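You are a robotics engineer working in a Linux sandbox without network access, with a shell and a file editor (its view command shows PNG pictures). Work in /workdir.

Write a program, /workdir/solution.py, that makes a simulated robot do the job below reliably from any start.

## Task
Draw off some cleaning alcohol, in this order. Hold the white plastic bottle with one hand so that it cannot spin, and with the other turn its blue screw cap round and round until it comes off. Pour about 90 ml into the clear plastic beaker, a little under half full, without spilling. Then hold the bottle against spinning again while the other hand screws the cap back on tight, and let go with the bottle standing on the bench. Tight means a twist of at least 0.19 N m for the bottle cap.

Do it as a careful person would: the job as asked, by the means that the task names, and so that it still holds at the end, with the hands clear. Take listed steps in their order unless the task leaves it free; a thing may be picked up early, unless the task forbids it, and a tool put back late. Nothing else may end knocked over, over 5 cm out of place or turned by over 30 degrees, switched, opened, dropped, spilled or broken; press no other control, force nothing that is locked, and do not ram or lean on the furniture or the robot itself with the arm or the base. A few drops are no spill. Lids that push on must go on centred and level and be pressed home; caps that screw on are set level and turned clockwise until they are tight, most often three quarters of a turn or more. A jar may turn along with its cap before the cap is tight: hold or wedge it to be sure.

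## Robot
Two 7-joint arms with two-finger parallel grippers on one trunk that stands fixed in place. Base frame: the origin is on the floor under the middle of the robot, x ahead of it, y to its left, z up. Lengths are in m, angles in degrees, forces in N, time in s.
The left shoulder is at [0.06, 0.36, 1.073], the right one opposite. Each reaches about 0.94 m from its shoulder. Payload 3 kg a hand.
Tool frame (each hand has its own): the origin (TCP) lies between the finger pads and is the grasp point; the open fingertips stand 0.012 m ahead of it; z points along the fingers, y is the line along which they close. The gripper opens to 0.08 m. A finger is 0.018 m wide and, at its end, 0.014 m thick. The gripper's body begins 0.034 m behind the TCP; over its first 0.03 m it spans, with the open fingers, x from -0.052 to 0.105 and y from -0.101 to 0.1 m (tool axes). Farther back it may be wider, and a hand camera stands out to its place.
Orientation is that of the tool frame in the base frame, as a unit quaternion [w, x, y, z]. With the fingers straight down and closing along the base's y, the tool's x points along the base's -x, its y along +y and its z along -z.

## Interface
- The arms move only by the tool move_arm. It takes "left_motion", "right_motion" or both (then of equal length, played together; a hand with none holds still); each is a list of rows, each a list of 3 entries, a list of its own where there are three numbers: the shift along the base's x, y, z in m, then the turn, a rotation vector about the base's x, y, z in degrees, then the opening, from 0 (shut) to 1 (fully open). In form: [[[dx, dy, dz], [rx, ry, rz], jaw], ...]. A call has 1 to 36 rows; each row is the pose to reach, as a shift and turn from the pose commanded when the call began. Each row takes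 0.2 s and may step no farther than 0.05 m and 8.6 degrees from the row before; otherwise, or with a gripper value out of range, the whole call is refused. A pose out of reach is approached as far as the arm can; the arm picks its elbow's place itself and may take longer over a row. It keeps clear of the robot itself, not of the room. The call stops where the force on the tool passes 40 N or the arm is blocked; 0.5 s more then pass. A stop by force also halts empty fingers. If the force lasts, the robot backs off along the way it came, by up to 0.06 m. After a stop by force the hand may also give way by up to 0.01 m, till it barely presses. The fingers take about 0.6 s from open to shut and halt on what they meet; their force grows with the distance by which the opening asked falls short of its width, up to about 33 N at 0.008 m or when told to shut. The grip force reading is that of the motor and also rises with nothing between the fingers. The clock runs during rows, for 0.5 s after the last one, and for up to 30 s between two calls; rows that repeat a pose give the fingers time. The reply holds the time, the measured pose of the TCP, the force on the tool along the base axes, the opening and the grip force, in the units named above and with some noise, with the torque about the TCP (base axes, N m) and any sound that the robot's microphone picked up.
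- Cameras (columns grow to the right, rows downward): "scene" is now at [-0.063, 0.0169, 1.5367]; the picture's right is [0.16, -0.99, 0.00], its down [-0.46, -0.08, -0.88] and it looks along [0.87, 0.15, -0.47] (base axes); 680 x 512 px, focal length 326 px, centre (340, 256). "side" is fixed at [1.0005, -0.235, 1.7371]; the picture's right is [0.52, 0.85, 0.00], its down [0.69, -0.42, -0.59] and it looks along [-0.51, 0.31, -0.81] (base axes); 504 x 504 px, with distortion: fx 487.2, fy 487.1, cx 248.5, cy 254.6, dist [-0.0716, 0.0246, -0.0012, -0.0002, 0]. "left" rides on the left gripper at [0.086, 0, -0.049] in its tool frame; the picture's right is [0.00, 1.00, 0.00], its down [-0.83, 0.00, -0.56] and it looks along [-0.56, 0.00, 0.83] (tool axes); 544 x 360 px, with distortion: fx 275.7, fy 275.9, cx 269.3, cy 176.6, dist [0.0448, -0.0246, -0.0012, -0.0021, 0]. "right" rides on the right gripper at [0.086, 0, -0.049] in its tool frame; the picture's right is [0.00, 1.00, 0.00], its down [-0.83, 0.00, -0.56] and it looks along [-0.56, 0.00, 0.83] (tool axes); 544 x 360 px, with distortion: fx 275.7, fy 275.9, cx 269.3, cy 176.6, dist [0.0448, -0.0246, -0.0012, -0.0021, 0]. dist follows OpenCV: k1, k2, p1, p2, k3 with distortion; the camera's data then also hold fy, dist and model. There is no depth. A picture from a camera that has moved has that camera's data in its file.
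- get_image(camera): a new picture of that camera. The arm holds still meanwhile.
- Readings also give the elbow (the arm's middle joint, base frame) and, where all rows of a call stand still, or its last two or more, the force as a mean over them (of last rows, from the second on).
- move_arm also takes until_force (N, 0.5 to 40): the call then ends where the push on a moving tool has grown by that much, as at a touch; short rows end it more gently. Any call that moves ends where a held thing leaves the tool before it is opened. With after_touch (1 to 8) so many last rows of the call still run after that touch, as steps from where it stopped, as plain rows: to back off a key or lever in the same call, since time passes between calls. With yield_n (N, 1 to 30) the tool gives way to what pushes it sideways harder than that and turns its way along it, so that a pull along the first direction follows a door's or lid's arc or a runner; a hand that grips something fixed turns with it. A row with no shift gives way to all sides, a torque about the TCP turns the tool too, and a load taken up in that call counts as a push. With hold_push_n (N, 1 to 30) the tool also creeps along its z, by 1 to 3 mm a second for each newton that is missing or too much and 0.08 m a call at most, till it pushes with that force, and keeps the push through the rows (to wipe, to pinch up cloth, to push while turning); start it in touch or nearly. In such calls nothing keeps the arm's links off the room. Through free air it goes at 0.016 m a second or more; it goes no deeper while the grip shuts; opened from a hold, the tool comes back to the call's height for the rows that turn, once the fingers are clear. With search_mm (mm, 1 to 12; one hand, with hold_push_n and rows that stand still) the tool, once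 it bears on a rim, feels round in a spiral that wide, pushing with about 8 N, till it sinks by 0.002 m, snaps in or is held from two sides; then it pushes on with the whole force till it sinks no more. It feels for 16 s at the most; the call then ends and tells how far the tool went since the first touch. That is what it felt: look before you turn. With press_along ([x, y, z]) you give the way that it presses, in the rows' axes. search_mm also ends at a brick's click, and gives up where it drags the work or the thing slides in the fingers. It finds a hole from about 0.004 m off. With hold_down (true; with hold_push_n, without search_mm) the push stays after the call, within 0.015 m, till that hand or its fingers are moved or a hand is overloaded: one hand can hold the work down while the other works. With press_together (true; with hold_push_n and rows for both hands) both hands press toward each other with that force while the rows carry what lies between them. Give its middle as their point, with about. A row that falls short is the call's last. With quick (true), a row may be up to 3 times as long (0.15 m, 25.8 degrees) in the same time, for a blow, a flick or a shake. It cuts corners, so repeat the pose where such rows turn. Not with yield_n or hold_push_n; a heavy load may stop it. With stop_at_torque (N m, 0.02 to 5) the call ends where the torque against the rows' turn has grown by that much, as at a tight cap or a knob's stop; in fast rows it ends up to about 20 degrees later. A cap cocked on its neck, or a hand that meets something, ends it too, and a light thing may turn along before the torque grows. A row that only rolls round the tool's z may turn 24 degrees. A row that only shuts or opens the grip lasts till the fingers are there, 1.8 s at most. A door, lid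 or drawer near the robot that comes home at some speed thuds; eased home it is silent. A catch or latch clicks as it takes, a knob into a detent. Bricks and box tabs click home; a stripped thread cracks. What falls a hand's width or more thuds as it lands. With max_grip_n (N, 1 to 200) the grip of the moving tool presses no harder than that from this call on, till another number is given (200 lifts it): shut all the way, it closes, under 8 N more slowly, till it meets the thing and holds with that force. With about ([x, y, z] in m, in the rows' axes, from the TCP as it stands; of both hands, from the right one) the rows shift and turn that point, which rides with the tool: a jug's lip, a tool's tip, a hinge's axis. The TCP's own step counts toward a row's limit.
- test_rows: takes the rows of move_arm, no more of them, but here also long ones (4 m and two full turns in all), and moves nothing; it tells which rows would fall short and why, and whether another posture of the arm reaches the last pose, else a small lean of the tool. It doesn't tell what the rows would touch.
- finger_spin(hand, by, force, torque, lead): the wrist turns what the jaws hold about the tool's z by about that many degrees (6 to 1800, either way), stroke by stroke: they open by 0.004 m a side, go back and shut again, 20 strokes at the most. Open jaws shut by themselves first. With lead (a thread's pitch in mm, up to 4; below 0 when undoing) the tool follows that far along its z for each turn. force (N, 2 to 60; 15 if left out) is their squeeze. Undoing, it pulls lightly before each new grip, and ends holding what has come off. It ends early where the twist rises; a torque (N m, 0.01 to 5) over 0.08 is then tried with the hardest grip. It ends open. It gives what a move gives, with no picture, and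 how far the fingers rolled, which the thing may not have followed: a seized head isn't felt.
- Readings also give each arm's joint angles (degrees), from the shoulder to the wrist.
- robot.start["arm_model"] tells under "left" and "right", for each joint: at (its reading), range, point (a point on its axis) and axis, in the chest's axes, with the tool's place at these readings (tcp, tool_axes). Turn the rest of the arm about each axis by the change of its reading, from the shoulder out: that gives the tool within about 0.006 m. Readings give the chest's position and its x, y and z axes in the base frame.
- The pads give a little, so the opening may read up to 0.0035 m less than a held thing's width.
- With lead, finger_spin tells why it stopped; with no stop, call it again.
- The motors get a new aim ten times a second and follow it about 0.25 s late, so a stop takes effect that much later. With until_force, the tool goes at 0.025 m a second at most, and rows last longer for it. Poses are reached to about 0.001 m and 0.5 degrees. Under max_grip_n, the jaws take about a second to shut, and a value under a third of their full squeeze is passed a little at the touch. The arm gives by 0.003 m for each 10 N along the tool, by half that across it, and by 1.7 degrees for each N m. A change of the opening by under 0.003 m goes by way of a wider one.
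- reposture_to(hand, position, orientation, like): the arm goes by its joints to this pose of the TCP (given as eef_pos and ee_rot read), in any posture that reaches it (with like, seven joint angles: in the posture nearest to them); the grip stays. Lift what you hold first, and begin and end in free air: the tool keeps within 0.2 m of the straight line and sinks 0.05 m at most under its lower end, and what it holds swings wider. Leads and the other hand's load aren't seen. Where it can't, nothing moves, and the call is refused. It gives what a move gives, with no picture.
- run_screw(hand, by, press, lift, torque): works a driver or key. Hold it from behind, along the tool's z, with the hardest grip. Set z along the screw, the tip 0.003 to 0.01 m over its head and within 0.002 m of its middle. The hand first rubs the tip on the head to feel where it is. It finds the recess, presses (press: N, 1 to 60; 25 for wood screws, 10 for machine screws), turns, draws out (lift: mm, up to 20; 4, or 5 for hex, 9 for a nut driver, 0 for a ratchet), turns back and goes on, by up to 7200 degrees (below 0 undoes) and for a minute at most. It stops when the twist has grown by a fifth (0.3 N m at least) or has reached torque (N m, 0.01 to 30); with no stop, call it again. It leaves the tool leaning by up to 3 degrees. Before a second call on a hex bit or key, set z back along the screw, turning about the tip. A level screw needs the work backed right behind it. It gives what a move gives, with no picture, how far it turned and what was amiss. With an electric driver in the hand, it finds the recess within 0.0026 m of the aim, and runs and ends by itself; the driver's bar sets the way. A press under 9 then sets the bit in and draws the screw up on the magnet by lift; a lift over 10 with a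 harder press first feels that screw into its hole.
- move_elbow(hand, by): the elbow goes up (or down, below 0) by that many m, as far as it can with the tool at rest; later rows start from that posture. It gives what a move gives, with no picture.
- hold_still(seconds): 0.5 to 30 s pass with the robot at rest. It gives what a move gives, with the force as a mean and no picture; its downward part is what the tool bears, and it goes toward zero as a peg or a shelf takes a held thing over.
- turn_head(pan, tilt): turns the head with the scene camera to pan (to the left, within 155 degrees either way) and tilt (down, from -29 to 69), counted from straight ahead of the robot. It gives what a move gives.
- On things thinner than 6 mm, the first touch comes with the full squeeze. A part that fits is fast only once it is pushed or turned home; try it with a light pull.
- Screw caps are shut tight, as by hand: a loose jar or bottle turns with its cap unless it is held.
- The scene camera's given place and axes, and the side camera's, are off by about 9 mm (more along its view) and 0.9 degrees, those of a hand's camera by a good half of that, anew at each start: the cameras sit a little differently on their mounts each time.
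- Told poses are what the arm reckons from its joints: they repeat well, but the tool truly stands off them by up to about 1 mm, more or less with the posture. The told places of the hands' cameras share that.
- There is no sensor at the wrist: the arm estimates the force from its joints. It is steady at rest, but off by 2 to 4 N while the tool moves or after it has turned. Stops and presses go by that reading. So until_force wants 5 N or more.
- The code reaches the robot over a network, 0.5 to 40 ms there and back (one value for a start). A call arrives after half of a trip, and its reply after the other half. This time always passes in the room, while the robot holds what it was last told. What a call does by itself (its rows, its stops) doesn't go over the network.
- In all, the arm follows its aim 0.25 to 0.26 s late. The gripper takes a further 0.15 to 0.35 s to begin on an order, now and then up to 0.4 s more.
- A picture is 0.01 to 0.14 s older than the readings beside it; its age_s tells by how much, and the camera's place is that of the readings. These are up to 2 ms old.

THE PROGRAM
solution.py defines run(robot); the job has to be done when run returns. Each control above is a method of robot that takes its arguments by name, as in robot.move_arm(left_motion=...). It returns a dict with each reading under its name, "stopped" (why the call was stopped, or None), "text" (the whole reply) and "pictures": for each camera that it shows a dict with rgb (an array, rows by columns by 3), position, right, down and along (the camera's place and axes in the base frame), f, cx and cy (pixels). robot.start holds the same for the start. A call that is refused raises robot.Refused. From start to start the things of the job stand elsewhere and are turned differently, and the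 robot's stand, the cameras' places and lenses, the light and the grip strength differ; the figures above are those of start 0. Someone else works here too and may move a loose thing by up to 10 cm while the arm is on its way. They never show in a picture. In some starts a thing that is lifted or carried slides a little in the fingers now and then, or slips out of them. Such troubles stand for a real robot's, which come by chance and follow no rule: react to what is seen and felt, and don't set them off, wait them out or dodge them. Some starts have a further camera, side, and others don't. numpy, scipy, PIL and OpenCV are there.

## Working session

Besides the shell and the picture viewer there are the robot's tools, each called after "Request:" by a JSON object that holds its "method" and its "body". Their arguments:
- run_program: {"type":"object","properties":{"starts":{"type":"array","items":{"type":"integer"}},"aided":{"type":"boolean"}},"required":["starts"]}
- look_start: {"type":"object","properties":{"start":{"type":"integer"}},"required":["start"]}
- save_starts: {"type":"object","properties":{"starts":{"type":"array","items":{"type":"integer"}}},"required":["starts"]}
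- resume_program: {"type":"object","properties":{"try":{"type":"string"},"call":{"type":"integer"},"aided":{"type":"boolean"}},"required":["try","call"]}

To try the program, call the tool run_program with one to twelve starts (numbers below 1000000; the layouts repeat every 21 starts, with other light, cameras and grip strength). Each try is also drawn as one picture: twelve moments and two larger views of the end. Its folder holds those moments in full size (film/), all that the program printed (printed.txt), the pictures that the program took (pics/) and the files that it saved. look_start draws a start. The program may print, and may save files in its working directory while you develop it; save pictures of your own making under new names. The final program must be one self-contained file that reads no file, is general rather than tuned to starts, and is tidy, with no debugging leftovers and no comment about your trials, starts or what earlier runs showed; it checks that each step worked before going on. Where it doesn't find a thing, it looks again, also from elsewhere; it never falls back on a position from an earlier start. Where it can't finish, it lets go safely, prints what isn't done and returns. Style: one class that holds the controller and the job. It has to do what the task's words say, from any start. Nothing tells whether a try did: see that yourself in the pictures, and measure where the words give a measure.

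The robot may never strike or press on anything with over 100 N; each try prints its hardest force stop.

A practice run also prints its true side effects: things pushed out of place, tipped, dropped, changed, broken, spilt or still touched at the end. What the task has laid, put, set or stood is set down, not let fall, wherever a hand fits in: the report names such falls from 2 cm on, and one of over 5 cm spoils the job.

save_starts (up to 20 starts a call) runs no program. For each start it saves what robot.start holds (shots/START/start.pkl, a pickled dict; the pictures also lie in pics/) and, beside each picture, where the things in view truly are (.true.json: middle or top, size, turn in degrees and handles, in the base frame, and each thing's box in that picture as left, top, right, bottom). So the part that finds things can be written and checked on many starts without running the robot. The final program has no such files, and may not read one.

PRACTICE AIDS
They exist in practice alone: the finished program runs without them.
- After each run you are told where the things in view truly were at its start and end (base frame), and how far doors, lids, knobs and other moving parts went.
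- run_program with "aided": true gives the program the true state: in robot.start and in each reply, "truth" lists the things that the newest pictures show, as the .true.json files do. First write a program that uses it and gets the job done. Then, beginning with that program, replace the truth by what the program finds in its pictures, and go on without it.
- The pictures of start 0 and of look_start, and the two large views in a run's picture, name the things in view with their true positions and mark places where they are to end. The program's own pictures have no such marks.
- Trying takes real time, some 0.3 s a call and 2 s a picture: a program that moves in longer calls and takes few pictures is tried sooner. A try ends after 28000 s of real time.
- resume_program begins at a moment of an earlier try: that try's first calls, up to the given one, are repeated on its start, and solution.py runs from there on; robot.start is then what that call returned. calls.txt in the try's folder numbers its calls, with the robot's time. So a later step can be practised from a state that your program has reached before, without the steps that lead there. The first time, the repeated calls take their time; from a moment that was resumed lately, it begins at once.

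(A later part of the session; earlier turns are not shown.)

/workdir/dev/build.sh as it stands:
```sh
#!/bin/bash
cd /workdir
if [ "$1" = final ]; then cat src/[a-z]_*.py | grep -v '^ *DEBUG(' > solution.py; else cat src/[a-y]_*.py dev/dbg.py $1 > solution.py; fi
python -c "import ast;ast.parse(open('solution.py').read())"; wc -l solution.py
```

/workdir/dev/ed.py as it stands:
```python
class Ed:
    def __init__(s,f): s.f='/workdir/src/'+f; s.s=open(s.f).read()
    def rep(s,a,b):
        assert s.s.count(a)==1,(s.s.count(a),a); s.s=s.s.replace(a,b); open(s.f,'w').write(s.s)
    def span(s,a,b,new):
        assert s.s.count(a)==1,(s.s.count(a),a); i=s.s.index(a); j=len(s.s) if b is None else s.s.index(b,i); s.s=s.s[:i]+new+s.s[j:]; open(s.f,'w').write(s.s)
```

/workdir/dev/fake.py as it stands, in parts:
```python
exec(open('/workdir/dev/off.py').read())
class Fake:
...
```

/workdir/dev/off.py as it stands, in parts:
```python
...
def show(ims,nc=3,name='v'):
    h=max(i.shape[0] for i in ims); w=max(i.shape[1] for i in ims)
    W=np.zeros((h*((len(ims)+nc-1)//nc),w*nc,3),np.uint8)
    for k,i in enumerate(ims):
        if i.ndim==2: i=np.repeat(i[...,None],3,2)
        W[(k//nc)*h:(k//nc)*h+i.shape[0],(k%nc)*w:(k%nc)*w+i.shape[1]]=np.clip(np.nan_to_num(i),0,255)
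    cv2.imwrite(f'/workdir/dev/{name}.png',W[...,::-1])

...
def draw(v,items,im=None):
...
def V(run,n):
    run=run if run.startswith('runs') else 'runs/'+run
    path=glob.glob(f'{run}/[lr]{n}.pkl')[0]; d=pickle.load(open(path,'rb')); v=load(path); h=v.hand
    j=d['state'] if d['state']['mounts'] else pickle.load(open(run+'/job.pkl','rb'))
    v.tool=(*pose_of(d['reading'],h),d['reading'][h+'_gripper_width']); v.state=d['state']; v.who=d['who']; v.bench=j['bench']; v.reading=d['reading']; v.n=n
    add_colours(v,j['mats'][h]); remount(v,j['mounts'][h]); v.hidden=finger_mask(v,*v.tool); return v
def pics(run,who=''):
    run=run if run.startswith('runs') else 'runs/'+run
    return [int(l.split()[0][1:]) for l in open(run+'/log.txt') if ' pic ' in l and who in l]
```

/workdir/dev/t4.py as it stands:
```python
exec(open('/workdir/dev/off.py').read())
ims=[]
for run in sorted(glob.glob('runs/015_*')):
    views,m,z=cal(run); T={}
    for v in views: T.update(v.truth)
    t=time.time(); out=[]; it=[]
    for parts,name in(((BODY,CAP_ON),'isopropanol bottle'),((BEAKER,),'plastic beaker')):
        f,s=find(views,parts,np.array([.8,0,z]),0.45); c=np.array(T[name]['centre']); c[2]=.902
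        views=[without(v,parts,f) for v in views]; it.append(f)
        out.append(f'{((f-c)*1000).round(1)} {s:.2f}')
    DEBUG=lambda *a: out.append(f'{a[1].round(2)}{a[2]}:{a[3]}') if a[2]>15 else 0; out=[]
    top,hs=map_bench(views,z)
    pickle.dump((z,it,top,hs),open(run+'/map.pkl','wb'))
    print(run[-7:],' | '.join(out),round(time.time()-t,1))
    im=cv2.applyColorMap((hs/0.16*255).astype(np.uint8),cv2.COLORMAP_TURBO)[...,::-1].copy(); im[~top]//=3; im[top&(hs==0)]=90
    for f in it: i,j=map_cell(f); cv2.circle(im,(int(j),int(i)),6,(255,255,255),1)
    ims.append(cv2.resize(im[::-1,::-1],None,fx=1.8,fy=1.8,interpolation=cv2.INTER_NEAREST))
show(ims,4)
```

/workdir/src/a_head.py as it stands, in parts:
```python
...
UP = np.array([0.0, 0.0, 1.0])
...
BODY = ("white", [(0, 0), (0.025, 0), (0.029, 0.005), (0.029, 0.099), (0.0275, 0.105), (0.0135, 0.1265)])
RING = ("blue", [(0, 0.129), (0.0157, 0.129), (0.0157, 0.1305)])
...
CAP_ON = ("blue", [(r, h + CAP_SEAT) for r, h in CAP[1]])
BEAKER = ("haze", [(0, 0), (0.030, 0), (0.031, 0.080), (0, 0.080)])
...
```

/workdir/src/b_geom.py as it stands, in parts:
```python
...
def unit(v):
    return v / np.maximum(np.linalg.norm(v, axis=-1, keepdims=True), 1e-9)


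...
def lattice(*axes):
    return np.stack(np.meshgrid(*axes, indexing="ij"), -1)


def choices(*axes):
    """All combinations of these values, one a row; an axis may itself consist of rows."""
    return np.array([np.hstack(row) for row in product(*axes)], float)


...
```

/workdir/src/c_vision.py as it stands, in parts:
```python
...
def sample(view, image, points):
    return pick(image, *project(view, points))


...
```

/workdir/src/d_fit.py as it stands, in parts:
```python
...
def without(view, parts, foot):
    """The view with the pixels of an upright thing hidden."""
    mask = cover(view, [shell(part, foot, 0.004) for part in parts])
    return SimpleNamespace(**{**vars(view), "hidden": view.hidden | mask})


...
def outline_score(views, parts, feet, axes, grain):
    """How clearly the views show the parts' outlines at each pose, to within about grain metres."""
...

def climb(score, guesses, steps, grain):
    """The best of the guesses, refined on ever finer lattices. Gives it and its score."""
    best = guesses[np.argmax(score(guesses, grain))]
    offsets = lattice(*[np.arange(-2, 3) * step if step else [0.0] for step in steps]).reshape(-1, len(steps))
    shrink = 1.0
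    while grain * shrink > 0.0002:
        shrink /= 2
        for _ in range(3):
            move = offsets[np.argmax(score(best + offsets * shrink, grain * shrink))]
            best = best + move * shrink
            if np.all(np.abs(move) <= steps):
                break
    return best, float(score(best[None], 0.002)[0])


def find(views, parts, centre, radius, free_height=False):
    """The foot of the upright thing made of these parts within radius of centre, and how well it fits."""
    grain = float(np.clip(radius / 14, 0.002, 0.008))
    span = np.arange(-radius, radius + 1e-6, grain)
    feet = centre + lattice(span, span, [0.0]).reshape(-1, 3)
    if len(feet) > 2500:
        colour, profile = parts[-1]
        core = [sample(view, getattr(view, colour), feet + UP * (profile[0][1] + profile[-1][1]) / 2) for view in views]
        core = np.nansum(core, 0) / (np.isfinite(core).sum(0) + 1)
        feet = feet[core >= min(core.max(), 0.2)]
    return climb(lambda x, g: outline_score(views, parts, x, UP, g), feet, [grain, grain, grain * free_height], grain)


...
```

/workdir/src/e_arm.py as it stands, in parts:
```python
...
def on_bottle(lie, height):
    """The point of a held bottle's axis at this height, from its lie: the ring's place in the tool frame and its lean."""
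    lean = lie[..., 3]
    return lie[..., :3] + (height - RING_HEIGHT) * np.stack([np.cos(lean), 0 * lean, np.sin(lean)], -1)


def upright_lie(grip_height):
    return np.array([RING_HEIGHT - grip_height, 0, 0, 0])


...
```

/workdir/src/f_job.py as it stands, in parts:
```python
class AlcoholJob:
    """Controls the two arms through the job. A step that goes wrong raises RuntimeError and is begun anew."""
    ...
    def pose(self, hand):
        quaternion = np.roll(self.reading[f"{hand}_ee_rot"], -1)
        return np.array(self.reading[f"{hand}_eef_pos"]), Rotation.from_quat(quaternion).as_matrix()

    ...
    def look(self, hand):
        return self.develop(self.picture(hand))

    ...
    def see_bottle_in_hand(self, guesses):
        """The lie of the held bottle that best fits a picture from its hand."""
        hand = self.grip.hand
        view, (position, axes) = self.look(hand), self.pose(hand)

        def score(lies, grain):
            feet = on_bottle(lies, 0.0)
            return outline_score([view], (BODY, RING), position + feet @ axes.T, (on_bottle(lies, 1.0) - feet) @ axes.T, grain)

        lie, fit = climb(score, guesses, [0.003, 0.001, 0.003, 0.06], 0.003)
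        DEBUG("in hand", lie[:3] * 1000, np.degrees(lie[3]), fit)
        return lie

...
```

View /workdir/dev/v.png

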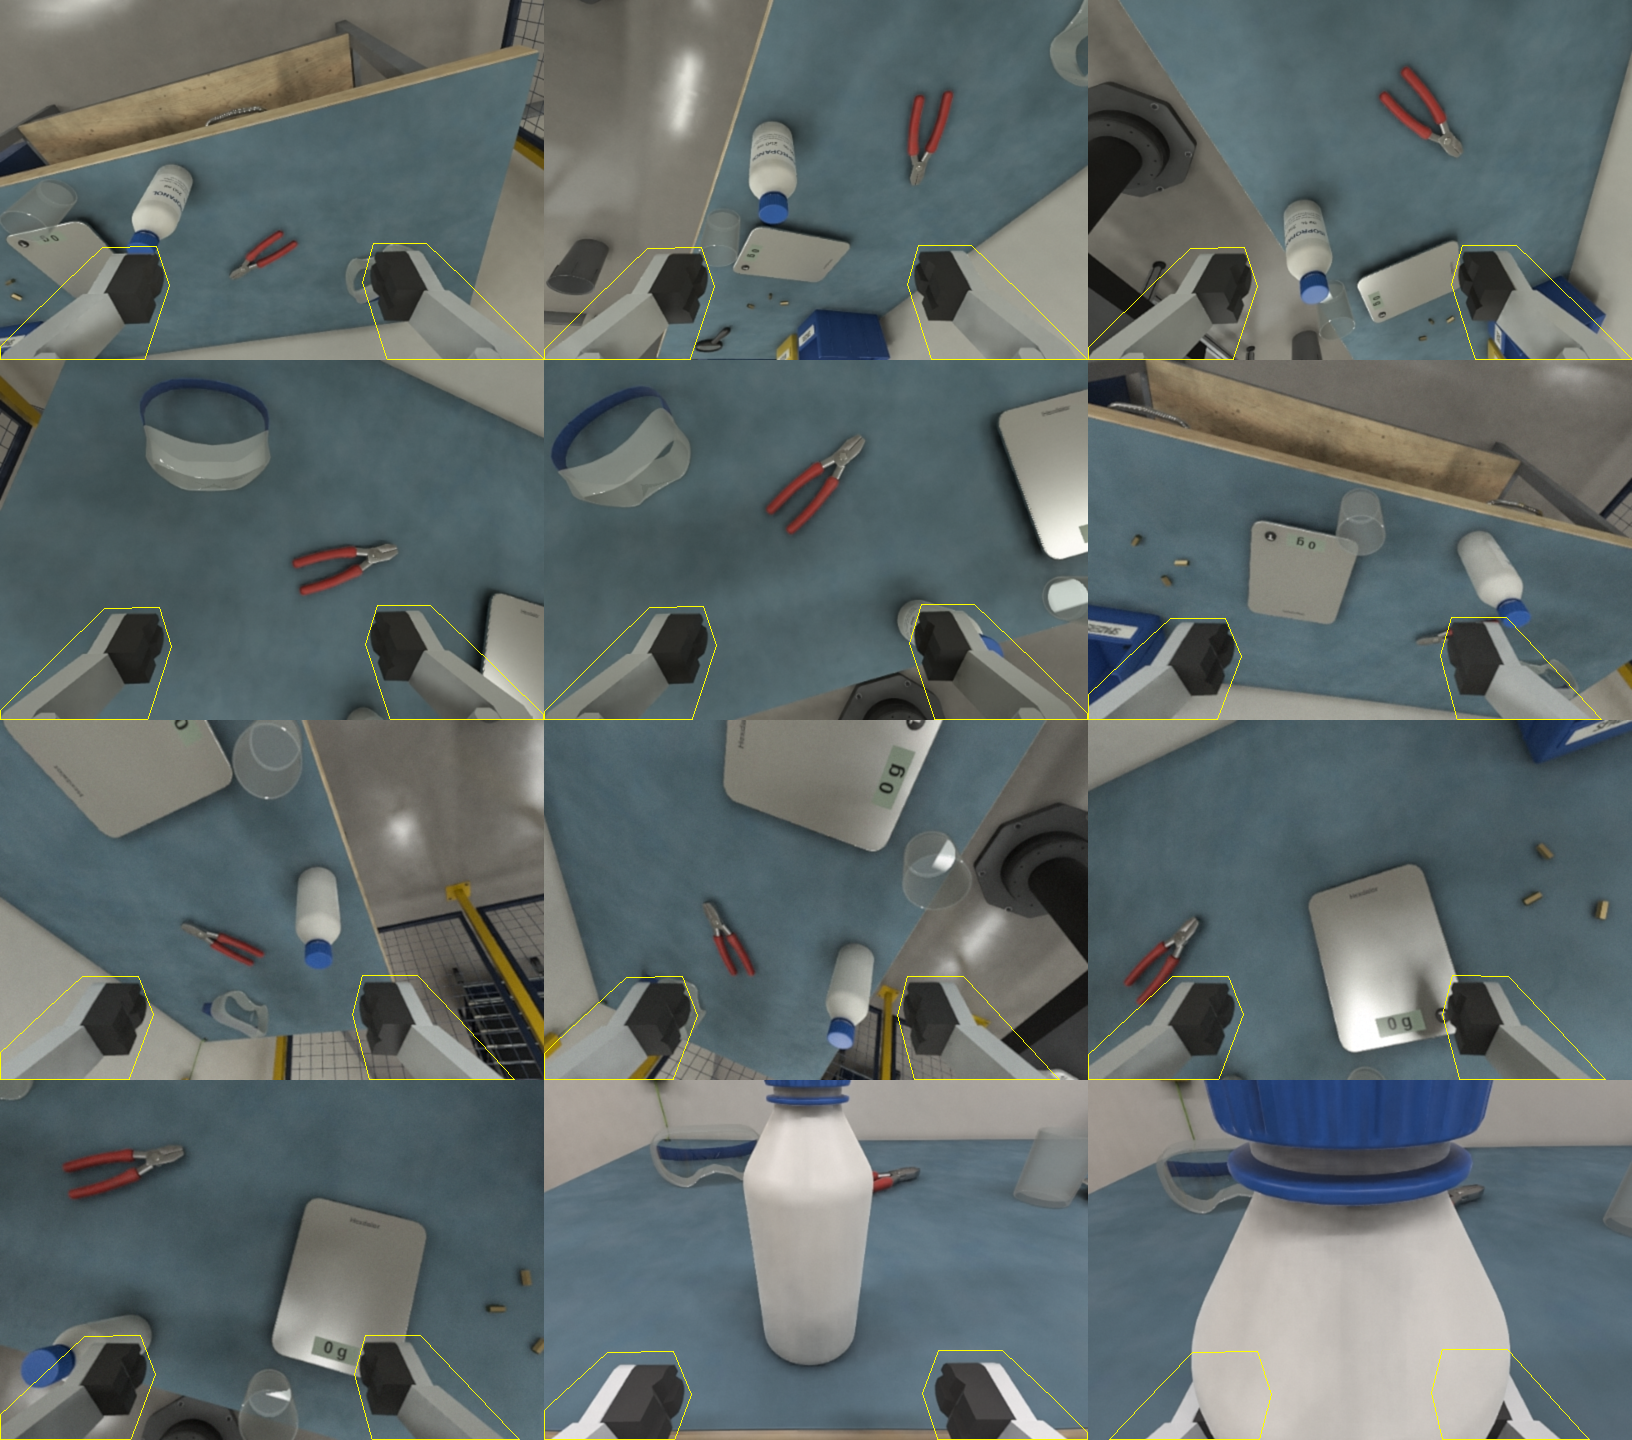

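```bash
cd /workdir && cat > dev/t.py <<'EOF'
exec(open('/workdir/dev/off.py').read())
vs=[V('017_start12',n) for n in pics('017_start12')]
t=np.array([.634,-.181,vs[0].bench])
for g in (0.008,0.004,0.002):
    print(g,outline_score(vs,(BEAKER,),t[None],UP,g),[outline_score([v],(BEAKER,),t[None],UP,g)[0].round(2) for v in vs])
print(find(vs,(BEAKER,),t,0.02))
v=V('017_start0',34); p,R,w=v.tool
def it(l): f=on_bottle(l,0.); return [((BODY,RING),p+R@f,R@(on_bottle(l,1.)-f))]
ims=[draw(v,it(np.array([.0678,.001,.01425,np.radians(15.9)]))),draw(v,it(np.array([.068,.0,.0017,0]))),v.white*200,v.blue*200]
for k in (0,1,2,5,6,7,9): ims.append(draw(vs[k],[((BEAKER,),t,UP)],np.repeat(np.clip(vs[k].haze*200+40,0,255)[...,None],3,2)))
show(ims,3)
EOF
python dev/t.py
```

```text
0.008 [0.385] [np.float64(0.3), np.float64(0.24), np.float64(0.22), np.float64(0.0), np.float64(0.37), np.float64(0.49), np.float64(0.49), np.float64(0.38), np.float64(0.18), np.float64(0.58)]
0.004 [0.365] [np.float64(0.26), np.float64(0.26), np.float64(0.19), np.float64(0.0), np.float64(0.31), np.float64(0.48), np.float64(0.52), np.float64(0.37), np.float64(0.18), np.float64(0.51)]
0.002 [0.282] [np.float64(0.22), np.float64(0.23), np.float64(0.16), np.float64(0.0), np.float64(0.25), np.float64(0.36), np.float64(0.38), np.float64(0.28), np.float64(0.13), np.float64(0.36)]
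(array([ 0.635, -0.18 ,  0.9  ]), 0.32289894234042865)
```

View /workdir/dev/v.png

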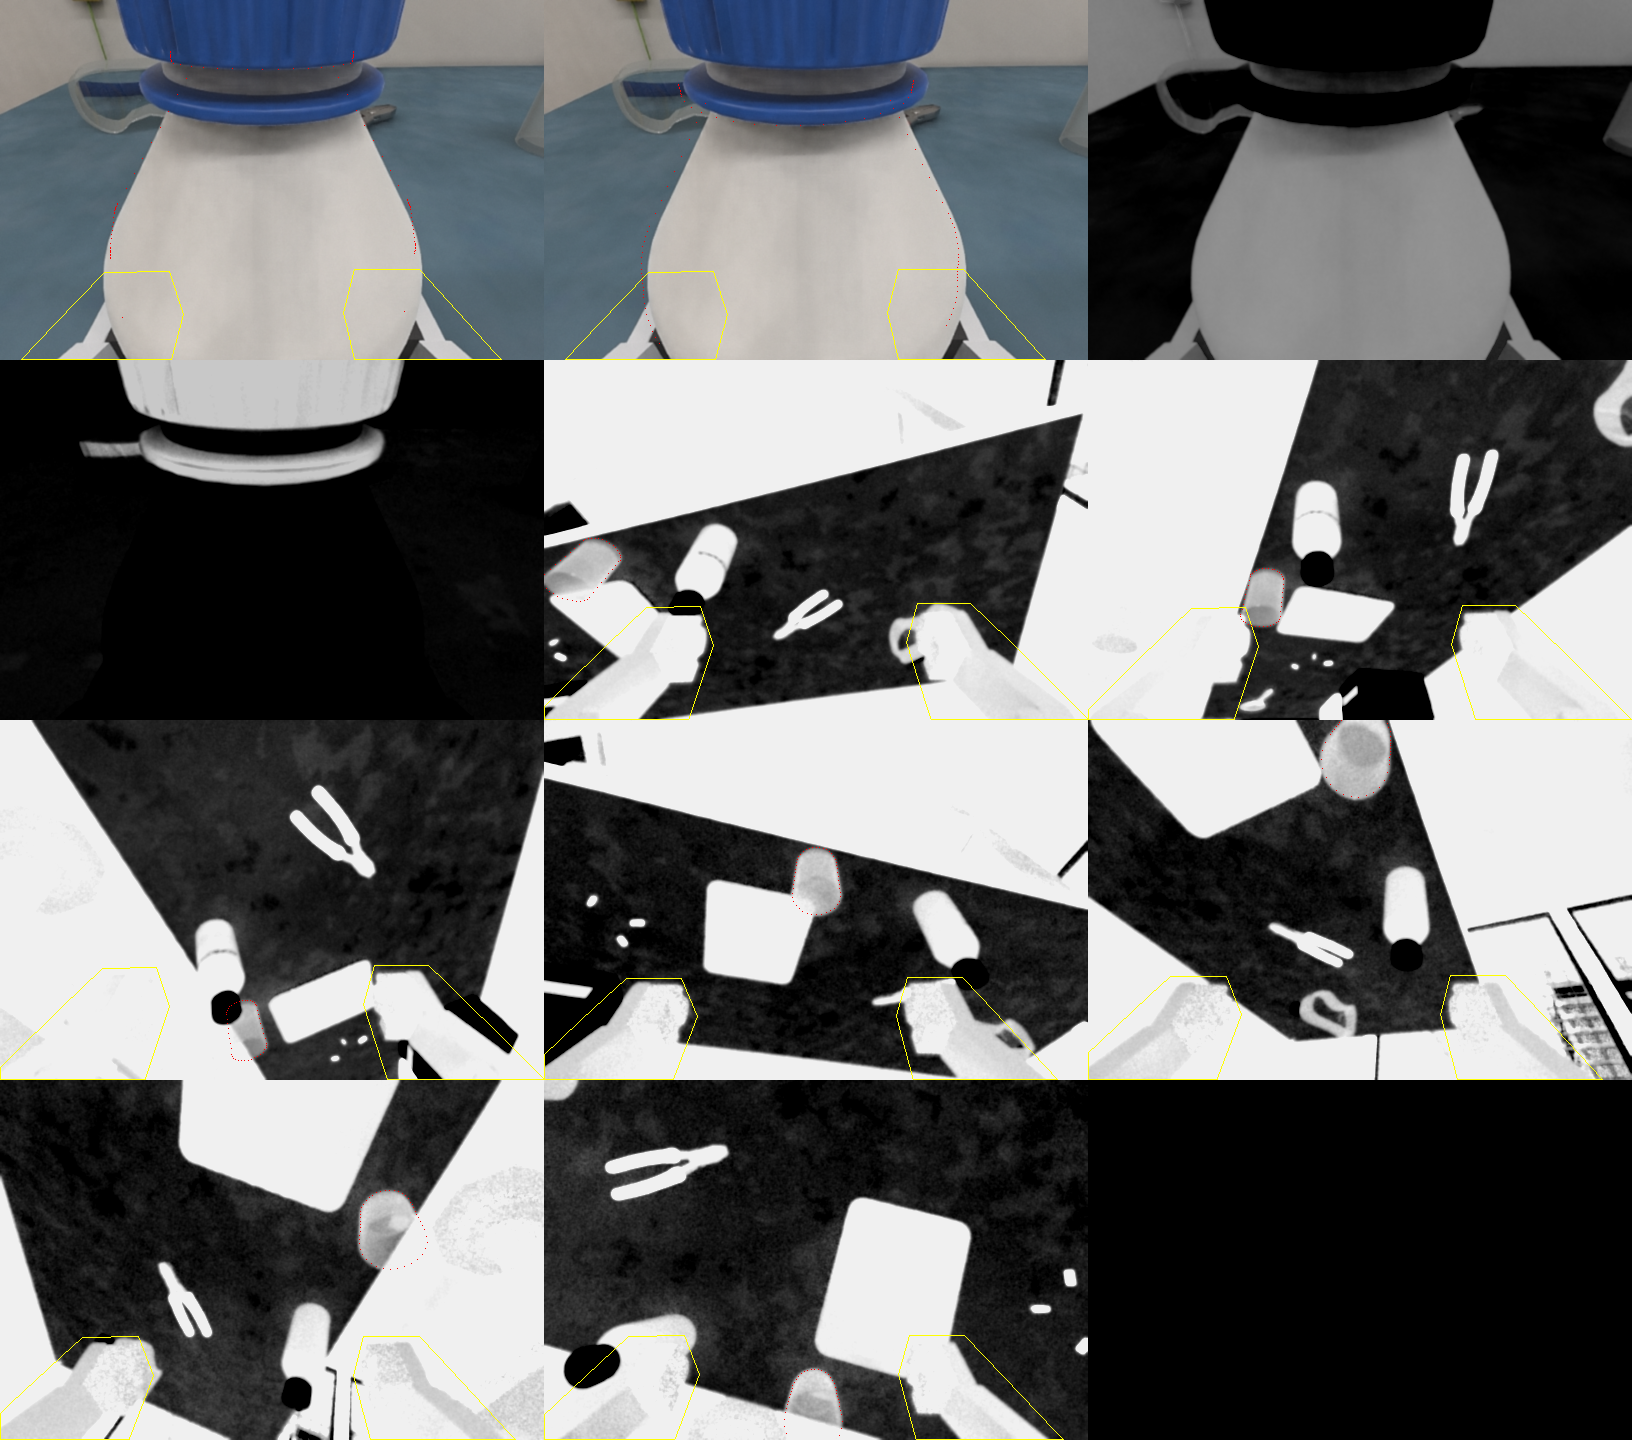

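```bash
cd /workdir && cat > dev/t.py <<'EOF'
exec(open('/workdir/dev/off.py').read())
vs=[V('017_start12',n) for n in pics('017_start12')]; z=vs[0].bench
vs=[without(v,(BODY,CAP_ON),np.array([0.6575,0.0235,z])) for v in vs]
span=np.arange(-.48,.481,.008); feet=np.array([.8,0,z])+lattice(span,span,[0.]).reshape(-1,3)
t=time.time(); s=outline_score(vs,(BEAKER,),feet,UP,0.008); print(time.time()-t,np.isnan(s).sum())
for k in np.argsort(-s)[:8]: print(feet[k],s[k])
show([cv2.resize(s.reshape(len(span),-1)*600,None,fx=4,fy=4)],1)
EOF
python dev/t.py
```

```text
0.716418981552124 0
[0.976 0.296 0.9  ] 0.3637544348835945
[0.968 0.296 0.9  ] 0.3575524926185608
[ 0.64  -0.184  0.9  ] 0.3384354111502062
[ 0.632 -0.184  0.9  ] 0.3285694855546976
[ 0.64  -0.176  0.9  ] 0.328513408284073
[ 0.632 -0.176  0.9  ] 0.3267530875118337
[0.984 0.296 0.9  ] 0.3188585706055164
[0.968 0.304 0.9  ] 0.30719038248062136
```

```bash
cd /workdir && cat > dev/p.py <<'EOF'
exec(open('/workdir/dev/ed.py').read())
e=Ed('d_fit.py')
e.span('def climb(','def find(','''def climb(score, guesses, steps, grain):
    """Refines the best few distinct guesses on ever finer lattices. Gives the winner and its score."""
    offsets = choices(*[[0, -step, step] if step else [0] for step in steps])
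    guesses, found = guesses[np.argsort(-score(guesses, grain))], []
    while len(guesses) and len(found) < 5:
        found.append(guesses[0])
        guesses = guesses[np.any(np.abs(guesses - guesses[0]) > 2.5 * np.array(steps), 1)]
    found, shrink = np.array(found), 1.0
    while grain * shrink > 0.0001:
        shrink *= 0.75
        near = found[:, None] + offsets * shrink
        fits = score(near.reshape(-1, len(steps)), grain * shrink).reshape(len(found), -1)
        found = near[np.arange(len(found)), fits.argmax(1)]
    fits = [float(score(one[None], 0.002)[0]) for one in found]
    return found[np.argmax(fits)], max(fits)


''')
EOF
python dev/p.py
cat > dev/t.py <<'EOF'
exec(open('/workdir/dev/off.py').read())
vs=[V('017_start12',n) for n in pics('017_start12')]; z=vs[0].bench
t=time.time(); print(find(vs,(BODY,CAP_ON),np.array([.8,0,z]),.48),time.time()-t)
vs=[without(v,(BODY,CAP_ON),np.array([0.6575,0.0235,z])) for v in vs]
t=time.time(); print(find(vs,(BEAKER,),np.array([.8,0,z]),.48),time.time()-t)
v=V('017_start0',34); p,R,w=v.tool
ims=[]
for parts in((BODY,RING),(BODY,RING,CAP_ON)):
    def score(lies, grain):
        feet = on_bottle(lies, 0.0)
        return outline_score([v], parts, p + feet @ R.T, (on_bottle(lies, 1.0) - feet) @ R.T, grain)
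    slides = choices(np.arange(-0.045, 0.0091, 0.003), [0], np.arange(-0.018, 0.0331, 0.003), np.arange(-4, 5) * 0.09)
    t=time.time(); l,s=climb(score,upright_lie(.062)+slides,[0.003, 0.001, 0.003, 0.06], 0.003); print(l*1000,s,time.time()-t)
    f=on_bottle(l,0.); ims.append(draw(v,[(parts,p+R@f,R@(on_bottle(l,1.)-f))]))
show(ims,2)
EOF
python dev/t.py; python dev/t4.py >/dev/null; python dev/t.py >/dev/null
```

```text
(array([0.657, 0.024, 0.9  ]), 0.45400811520795703) 1.4318952560424805
(array([ 0.635, -0.18 ,  0.9  ]), 0.3331766360581688) 0.8422410488128662
[ 65.352   0.617   1.323 188.514] 0.5917292367532225 0.27105188369750977
[ 68.171   1.133   2.001 -34.4  ] 0.6531797846158346 0.49881696701049805
```

View /workdir/dev/v.png

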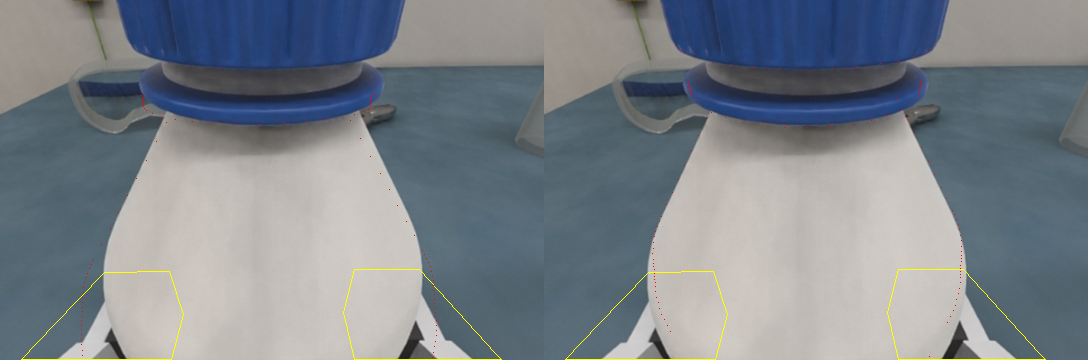

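```bash
cd /workdir && cat > dev/p.py <<'EOF'
exec(open('/workdir/dev/ed.py').read())
e=Ed('d_fit.py')
e.rep('''    fits = [float(score(one[None], 0.002)[0]) for one in found]
    return found[np.argmax(fits)], max(fits)
''','''    best = max(found, key=lambda one: score(one[None], grain / 4)[0])
    return best, float(score(best[None], 0.002)[0])
''')
e=Ed('f_job.py')
e.rep('''            return outline_score([view], (BODY, RING), position''','''            return outline_score([view], parts, position''')
e.rep('''        view, (position, axes) = self.look(hand), self.pose(hand)

        def score''','''        view, (position, axes) = self.look(hand), self.pose(hand)
        parts = (BODY, RING, CAP_ON) if self.capped else (BODY, RING)

        def score''')
EOF
python dev/p.py
cat > dev/x1.py <<'EOF'

_see=AlcoholJob.see_bottle_in_hand
def _s(self,g):
    _see(self,g); return upright_lie(self.grip.height)
AlcoholJob.see_bottle_in_hand=_s
EOF
dev/build.sh dev/x1.py
```

```text
1152 solution.py
```

Request:
{"method": "run_program", "body": {"starts": [12,0], "aided": true}}

```text
start 12: the program ran to its end; ended at 131 s after 54 calls; force stops 0; side effects: ipa bottle is still touched; picture: runs/018_start12/film.png
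truly, at the start (base frame, m): isopropanol bottle middle [0.657, 0.022, 0.976], turned -172.0 degrees; plastic beaker middle [0.634, -0.181, 0.942], turned -112.0 degrees; bottle cap middle [0.657, 0.022, 1.045], turned -172.0 degrees; parts scale tare button middle [0.712, -0.305, 0.921], slid to -0.0 (shut 0.0, open 0.002); parts scale middle [0.798, -0.25, 0.911], turned -90.0 degrees; brass spacer middle [0.821, -0.45, 0.906], turned 15.0 degrees
truly, at the end (base frame, m): isopropanol bottle middle [0.657, 0.022, 0.976], turned -172.0 degrees; plastic beaker middle [0.634, -0.181, 0.942], turned -112.0 degrees; bottle cap middle [0.686, 0.192, 0.91], turned -128.0 degrees; pliers middle [0.878, 0.095, 0.91], turned -60.0 degrees; left rework bench drawer middle [0.796, 0.129, 0.778], slid to 0.0 (shut 0.0, open 0.415); parts scale middle [0.798, -0.25, 0.911], turned -90.0 degrees; safety goggles middle [0.998, 0.35, 0.939], turned -70.0 degrees
truly, parts that move: parts scale tare button slides from 0 (shut) to 2 (open) mm: -0 at the start, -0 to -0 on the way, -0 at the end; left rework bench drawer slides from 0 (shut) to 415 (open) mm: 0 at the start, 0 to 0 on the way, 0 at the end
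CRASH RuntimeError("the left hand didn't get there (stopped in row 14 (left hand): the held thing left the tool; the commanded pose is now the measured one)")

start 0: the program ran to its end; ended at 226 s after 112 calls; force stops 0; side effects: ipa bottle is still touched; picture: runs/018_start0/film.png
truly, at the start (base frame, m): isopropanol bottle middle [0.61, 0.19, 0.976], turned 91.0 degrees; plastic beaker middle [0.827, -0.106, 0.942], turned -100.0 degrees; bottle cap middle [0.61, 0.19, 1.045], turned 91.0 degrees; parts scale tare button middle [0.662, -0.305, 0.921], slid to -0.0 (shut 0.0, open 0.002)
truly, at the end (base frame, m): isopropanol bottle middle [0.736, -0.095, 1.026], turned 36.0 degrees; plastic beaker middle [0.827, -0.106, 0.942], turned -100.0 degrees; parts scale middle [0.748, -0.25, 0.911], turned -90.0 degrees; parts scale tare button middle [0.662, -0.305, 0.921], slid to -0.0 (shut 0.0, open 0.002); pliers middle [0.873, 0.095, 0.91], turned -60.0 degrees; left rework bench drawer middle [0.746, 0.129, 0.778], slid to 0.0 (shut 0.0, open 0.415); brass spacer middle [0.771, -0.45, 0.906], turned 15.0 degrees; safety goggles middle [0.948, 0.35, 0.939], turned -70.0 degrees; bottle cap middle [0.676, 0.399, 0.91], turned 163.0 degrees; brass spacer middle [0.737, -0.515, 0.906], turned 62.0 degrees
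truly, parts that move: parts scale tare button slides from 0 (shut) to 2 (open) mm: -0 at the start, -0 to -0 on the way, -0 at the end; left rework bench drawer slides from 0 (shut) to 415 (open) mm: 0 at the start, 0 to 0 on the way, 0 at the end; right rework bench drawer slides from 0 (shut) to 415 (open) mm: 0 at the start, 0 to 0 on the way, 0 at the end
CRASH RuntimeError('no more liquid is seen to arrive in the beaker')
```

```bash
cd /workdir && cat > dev/lg.sh <<'EOF'
#!/bin/bash
# lg.sh run from to : short log
awk -v a=${2:-0} -v b=${3:-9999} '/^  #/{n=substr($1,2)+0} n>=a&&n<=b' runs/$1/log.txt | sed -E 's/ K=.*//; s/follow<//; s/picture<look<//; s/move_arm //; s/<run//g; s/ \[\] / /; s/, /,/g; s/ q \[[^]]*\]//; s/0\.([0-9])/.\1/g' | cut -c1-${4:-230}
EOF
chmod +x dev/lg.sh; dev/lg.sh 018_start0 34 | grep -v -e 'pic right' -e hold_still -e reposture
```

```text
in hand [68.427   2.6101  1.4851] -3.4451 .6463
  #36 left move<sight<uncap t 68.2 [.6079,.1896,1.113] F [1.2,-2.3,-4.0] w .08 B=[.61,.188,.976]/1 C=[.61,.187,1.046]/1
  #37 left move<sight<uncap t 69.1 [.6082,.1882,1.1129] F [1.0,-1.6,-4.9] w .08 B=[.61,.188,.976]/1 C=[.61,.187,1.046]/1
  #38 pic left sight<uncap B=[.61,.188,.976]/1 C=[.61,.187,1.046]/1
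  #39 left sight<uncap t 71.4 [.608,.1886,1.1124] F [.2,.7,1.4] w .08 B=[.61,.188,.976]/1 C=[.61,.187,1.046]/1
  #40 left move<sight<uncap t 72.5 [.6086,.1891,1.1132] F [-.3,.8,.6] w .08 B=[.61,.188,.976]/1 C=[.61,.187,1.046]/1
  #41 pic left sight<uncap B=[.61,.188,.976]/1 C=[.61,.187,1.046]/1
sight [.6082 .1889 1.0374] [.6096 .1863 1.036 ] .788 [(array([.6109,.1872,1.0374]),.7989855408668518),(array([.6088,.1857,1.0374]),.7912170762549088)]
  #42 left move<grip_cap<uncap t 74.5 [.609,.186,1.0759] F [.2,-.1,2.8] w .0499 B=[.61,.188,.976]/1 C=[.61,.187,1.046]/1
  #43 left move<grip_cap<uncap t 76.4 [.6099,.1863,1.0494] F [-.4,-.5,1.1] w .0499 B=[.61,.188,.976]/1 C=[.61,.187,1.046]/1
  #44 left jaws<grip_cap<uncap t 77.7 [.6098,.1863,1.0495] F [-.4,-.5,1.0] w .0361 B=[.61,.188,.976]/1 C=[.61,.187,1.046]/1
  #45 left jaws<grip_cap<uncap t 79.0 [.6097,.1865,1.0495] F [.0,1.0,.6] w .0311 B=[.61,.188,.976]/1 C=[.61,.187,1.046]/1
  #46 finger_spin left uncap<<module> t 118.4 [.6098,.188,1.0584] F [-.7,.1,1.7] w .0308 ['fingers rolled: -411.0','strokes: 4','stopped: it has come off its thread and is still held'] B=[.61,.189,.976]/1 C=[.61,.188,1.054]/1
  #47 left jaws<uncap t 119.4 [.6098,.188,1.0583] F [-.7,-.1,2.0] w .0308 B=[.61,.189,.976]/1 C=[.61,.188,1.054]/1
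  #48 left move<uncap t 12.9 [.6099,.188,1.0771] F [-.2,.3,1.6] w .0308 B=[.61,.189,.976]/0 C=[.61,.188,1.072]/1
  #49 left move<uncap t 121.8 [.6095,.1881,1.0761] F [-.4,.3,2.7] w .0308 B=[.61,.189,.976]/1 C=[.61,.188,1.071]/1
  #50 left move<uncap t 123.3 [.6096,.1883,1.1127] F [.1,.3,3.0] w .0308 B=[.61,.189,.976]/0 C=[.609,.188,1.108]/1
  #51 pic left uncap B=[.61,.189,.976]/0 C=[.609,.188,1.108]/1
cap spot [.675  .4    .9027] .6999
  #52 left move<lay_cap_aside<uncap t 13.5 [.6755,.3996,.9241] F [.2,.3,6.0] w .0308 B=[.61,.189,.976]/0 C=[.676,.4,.92]/1
  #53 left touch_down<lay_cap_aside<uncap t 134.2 [.6751,.3996,.915] F [-.3,1.5,.2] w .0308 ["stopped in row 16 (left hand): the force on the tool changed by as much as was asked; the commanded pose now lies on the row's line,as f
  #54 left jaws<lay_cap_aside<uncap t 135.7 [.6751,.3996,.915] F [-.2,1.3,-.1] w .0338 B=[.61,.189,.976]/0 C=[.676,.399,.91]/0
  #55 left jaws<lay_cap_aside<uncap t 137.0 [.6751,.3996,.915] F [-.3,1.4,-.1] w .038 B=[.61,.189,.976]/0 C=[.676,.399,.91]/0
  #56 left jaws<lay_cap_aside<uncap t 138.3 [.6751,.3996,.915] F [-.3,1.3,-.3] w .0499 B=[.61,.189,.976]/0 C=[.676,.399,.91]/0
  #57 left move<lay_cap_aside<uncap t 14.1 [.6745,.3996,.9525] F [-.6,1.5,-3.3] w .0499 B=[.61,.189,.976]/0 C=[.676,.399,.91]/0
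  #58 left move<rise<lay_cap_aside t 142.8 [.6746,.3995,1.1834] F [-.2,.8,-3.2] w .0798 B=[.61,.189,.976]/0 C=[.676,.399,.91]/0
  #59 left move<rise<lay_cap_aside t 143.7 [.6749,.3996,1.1822] F [.2,.1,-1.2] w .0798 B=[.61,.189,.976]/0 C=[.676,.399,.91]/0
pour {'cost': 2.035,'style': [-29.688,-1.0,5.0,-3.0],'lift': .018,'end': [-2,32,26,90,-63,53,-186]} watch 1.5006 [.7332 .0658 1.1425] [ 19.  14.  -1.  91.  21.  58. -52.]
  #61 pic left pour B=[.61,.189,.976]/0 C=[.676,.399,.91]/0
confirm beaker [ .8273 -.107   .9027] .4379
  #62 right move<carry<pour t 15.6 [.6079,.1889,.9832] F [-.1,-.1,-2.1] w .0573 B=[.61,.189,.994]/0 C=[.676,.399,.91]/0
in hand [67.7747  1.1922  2.318 ] .1335 .5973
  #64 right move<carry<pour t 153.1 [.6401,.119,.9829] F [-.5,.4,-4.9] w .0573 B=[.642,.118,.994]/0 C=[.676,.399,.91]/0
in hand [67.7747  1.2604  1.8115] .7623 .6122
  #66 right move<carry<pour t 155.5 [.6709,.0484,.9829] F [-1.5,.1,-3.0] w .0573 B=[.672,.047,.994]/0 C=[.676,.399,.91]/0
in hand [68.4389  .8269  1.8346] -1.1979 .5793
  #68 right move<carry<pour t 158.0 [.7023,-.0212,.9833] F [-.4,-.4,-4.5] w .0573 B=[.704,-.023,.994]/0 C=[.676,.399,.91]/0
in hand [68.      1.1309  1.2175] .4253 .5415
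  #70 right move<carry<pour t 16.5 [.7338,-.0913,.9821] F [-1.2,-.7,-4.0] w .0573 B=[.735,-.093,.993]/1 C=[.676,.399,.91]/0
  #71 right move<carry<pour t 161.5 [.7338,-.0912,.9838] F [-1.2,-.3,-4.4] w .0573 B=[.735,-.093,.995]/0 C=[.676,.399,.91]/0
in hand [68.      .9763  1.3125] .6924 .4914
  #73 right move<carry<pour t 163.3 [.7336,-.0924,1.0232] F [-1.4,.4,-4.0] w .0573 B=[.734,-.094,1.034]/0 C=[.676,.399,.91]/0
in hand [67.905   1.07    2.2022] -.3044 .5396
  #75 right move<carry<pour t 167.7 [.7451,-.1219,1.0236] F [.5,1.0,-3.9] w .0573 B=[.75,-.12,1.033]/23 C=[.676,.399,.91]/0
in hand [68.4005  .9326  2.9819] -3.1811 .5335
  #77 right move<carry<pour t 172.2 [.7558,-.1514,1.0239] F [-1.2,-.3,-4.6] w .0573 B=[.761,-.145,1.031]/44 C=[.676,.399,.91]/0
in hand [67.6797  1.2509  2.3359] -.2291 .5883
  #79 left move<pour t 174.2 [.7331,.0658,1.1429] F [-.4,-2.0,-7.3] w .0798 B=[.761,-.145,1.031]/44 C=[.676,.399,.91]/0
  #80 pic left poured_ml<pour B=[.761,-.145,1.031]/44 C=[.676,.399,.91]/0
confirm beaker [ .8271 -.1069  .9027] .4529
level .049 .0027
  #81 right move<carry<pour t 176.8 [.7906,-.17,1.0236] F [.1,.2,-4.3] w .0573 B=[.797,-.162,1.027]/65 C=[.676,.399,.91]/0
in hand [67.8733  1.5709  1.9362] -.3232 .5582
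  #83 pic left poured_ml<pour B=[.797,-.162,1.027]/65 C=[.676,.399,.91]/0
confirm beaker [ .8269 -.1065  .9027] .4698
level .0363 .0053
roll 8.0 9.0
  #84 right move<pour t 18.7 [.7879,-.176,1.0232] F [-.3,-1.2,-4.4] w .0573 B=[.795,-.167,1.024]/80 C=[.676,.399,.91]/0
in hand [68.      1.3586  2.321 ] .81 .5434
  #87 pic left poured_ml<pour B=[.795,-.167,1.024]/80 C=[.676,.399,.91]/0
confirm beaker [ .8269 -.1065  .9027] .4694
level .049 .0065
roll 84.0 9.0
  #88 right move<pour t 186.3 [.7866,-.1763,1.024] F [.3,-.9,-5.5] w .0573 B=[.793,-.167,1.024]/84 C=[.676,.399,.91]/0
in hand [67.5307  1.2405  2.7154] .9906 .522
  #91 pic left poured_ml<pour B=[.793,-.167,1.024]/84 C=[.676,.399,.91]/0
confirm beaker [ .8269 -.1065  .9027] .4667
level .0193 .0458
roll 88.0 9.0
  #92 right move<pour t 192.0 [.7866,-.1772,1.0234] F [-.1,-.4,-4.5] w .0573 B=[.793,-.168,1.023]/87 C=[.676,.399,.91]/0
in hand [66.5378  2.0566  3.0548] 3.0602 .4995
  #95 pic left poured_ml<pour B=[.793,-.168,1.023]/87 C=[.676,.399,.91]/0
confirm beaker [ .8269 -.1065  .9027] .4618
level .0308 .0638
roll 9.3161 24.6085
  #96 right move<pour t 197.4 [.7869,-.1761,1.0243] F [-.8,-.9,-4.0] w .057 B=[.794,-.167,1.023]/90 C=[.676,.399,.91]/0
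  #97 right move<pour t 198.3 [.7863,-.177,1.0241] F [.2,-1.4,-4.1] w .057 B=[.793,-.168,1.023]/90 C=[.676,.399,.91]/0
in hand [67.7747  .8251  1.9371] .768 .4882
  #100 pic left poured_ml<pour B=[.793,-.168,1.023]/90 C=[.676,.399,.91]/0
confirm beaker [ .8268 -.1062  .9027] .4586
level .0435 .0383
roll 94.3161 9.0
  #101 right move<pour t 203.9 [.7875,-.1765,1.0234] F [-.6,-1.4,-4.3] w .057 B=[.794,-.168,1.021]/94 C=[.676,.399,.91]/0
  #102 right move<pour t 204.8 [.7865,-.1763,1.0234] F [-.7,-1.5,-4.3] w .057 B=[.793,-.168,1.021]/94 C=[.676,.399,.91]/0
in hand [66.5564  1.7134  4.266 ] 2.72 .4818
  #105 pic left poured_ml<pour B=[.794,-.168,1.021]/94 C=[.676,.399,.91]/0
confirm beaker [ .8268 -.1062  .9027] .4628
level .0528 .0323
roll 98.3161 9.0
  #106 right move<pour t 211.8 [.7906,-.1702,1.0234] F [-1.1,-1.5,-2.4] w .0568 B=[.797,-.162,1.027]/65 C=[.676,.399,.91]/0
  #108 right move<pour t 216.3 [.756,-.1497,1.024] F [-.5,-1.3,-3.9] w .0568 B=[.762,-.143,1.031]/44 C=[.676,.399,.91]/0
  #109 right move<pour t 217.2 [.7547,-.1504,1.0235] F [.6,-1.4,-2.9] w .0568 B=[.761,-.143,1.03]/45 C=[.676,.399,.91]/0
  #110 pic left poured_ml<pour B=[.761,-.143,1.03]/45 C=[.676,.399,.91]/0
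confirm beaker [ .8271 -.1067  .9027] .4634
level .0525 .03
  #111 left move<pour t 218.8 [.7091,.1095,1.1828] F [1.2,-3.0,-8.4] w .0798 B=[.761,-.143,1.03]/45 C=[.676,.399,.91]/0
  #112 right move<pour t 226.2 [.7339,-.0921,1.0238] F [.1,.4,-2.5] w .0566 B=[.736,-.095,1.026]/0 C=[.676,.399,.91]/0
CRASH Traceback (most recent call last):
  File "solution.py",line 1144,in run
    try: job.run()
         ~~~~~~~^^
  File "solution.py",line 1107,in run
    self.pour()
    ~~~~~~~~~^^
  File "solution.py",line 1057,in pour
    raise RuntimeError("no more liquid is seen to arrive in the beaker")
RuntimeError: no more liquid is seen to arrive in the beaker
```

View /workdir/runs/018_start0/film.png

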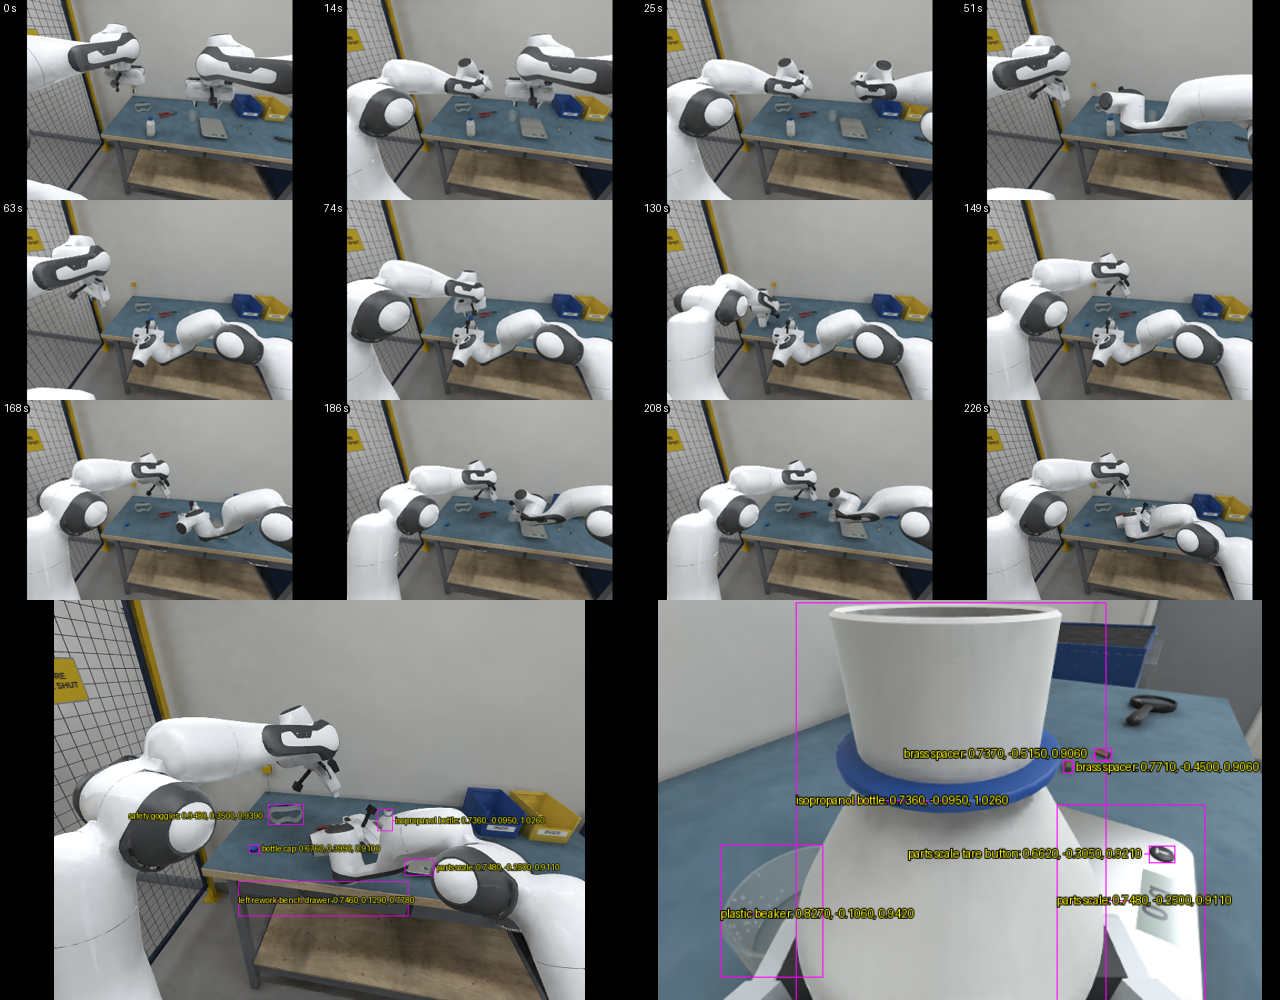

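```bash
cd /workdir && sed -i 's|s/0\\.(\[0-9\])/.\\1/g|s/\\b0\\.([0-9])/.\\1/g|' dev/lg.sh && cat >> dev/off.py <<'EOF'
def rect(v,centre,half=0.06,n=320):
    """upright virtual view centred on a point"""
    d=unit(centre-v.position); r=unit(np.cross(d,UP)); u=np.cross(r,d)
    s=np.linspace(-half,half,n); P=centre+s[None,:,None]*r-s[:,None,None]*u
    return np.stack([sample(v,v.rgb[...,k].astype(np.float32),P) for k in range(3)],-1)
EOF
cat > dev/t.py <<'EOF'
exec(open('/workdir/dev/off.py').read())
ims=[]
for n in pics('018_start0','poured')[1:]:
    v=V('018_start0',n); ims.append(rect(v,v.state['place']['beaker']+0.055*UP,0.07,380)*1.5-40)
show(ims,4)
EOF
python dev/t.py
```

```text
(no output)
```

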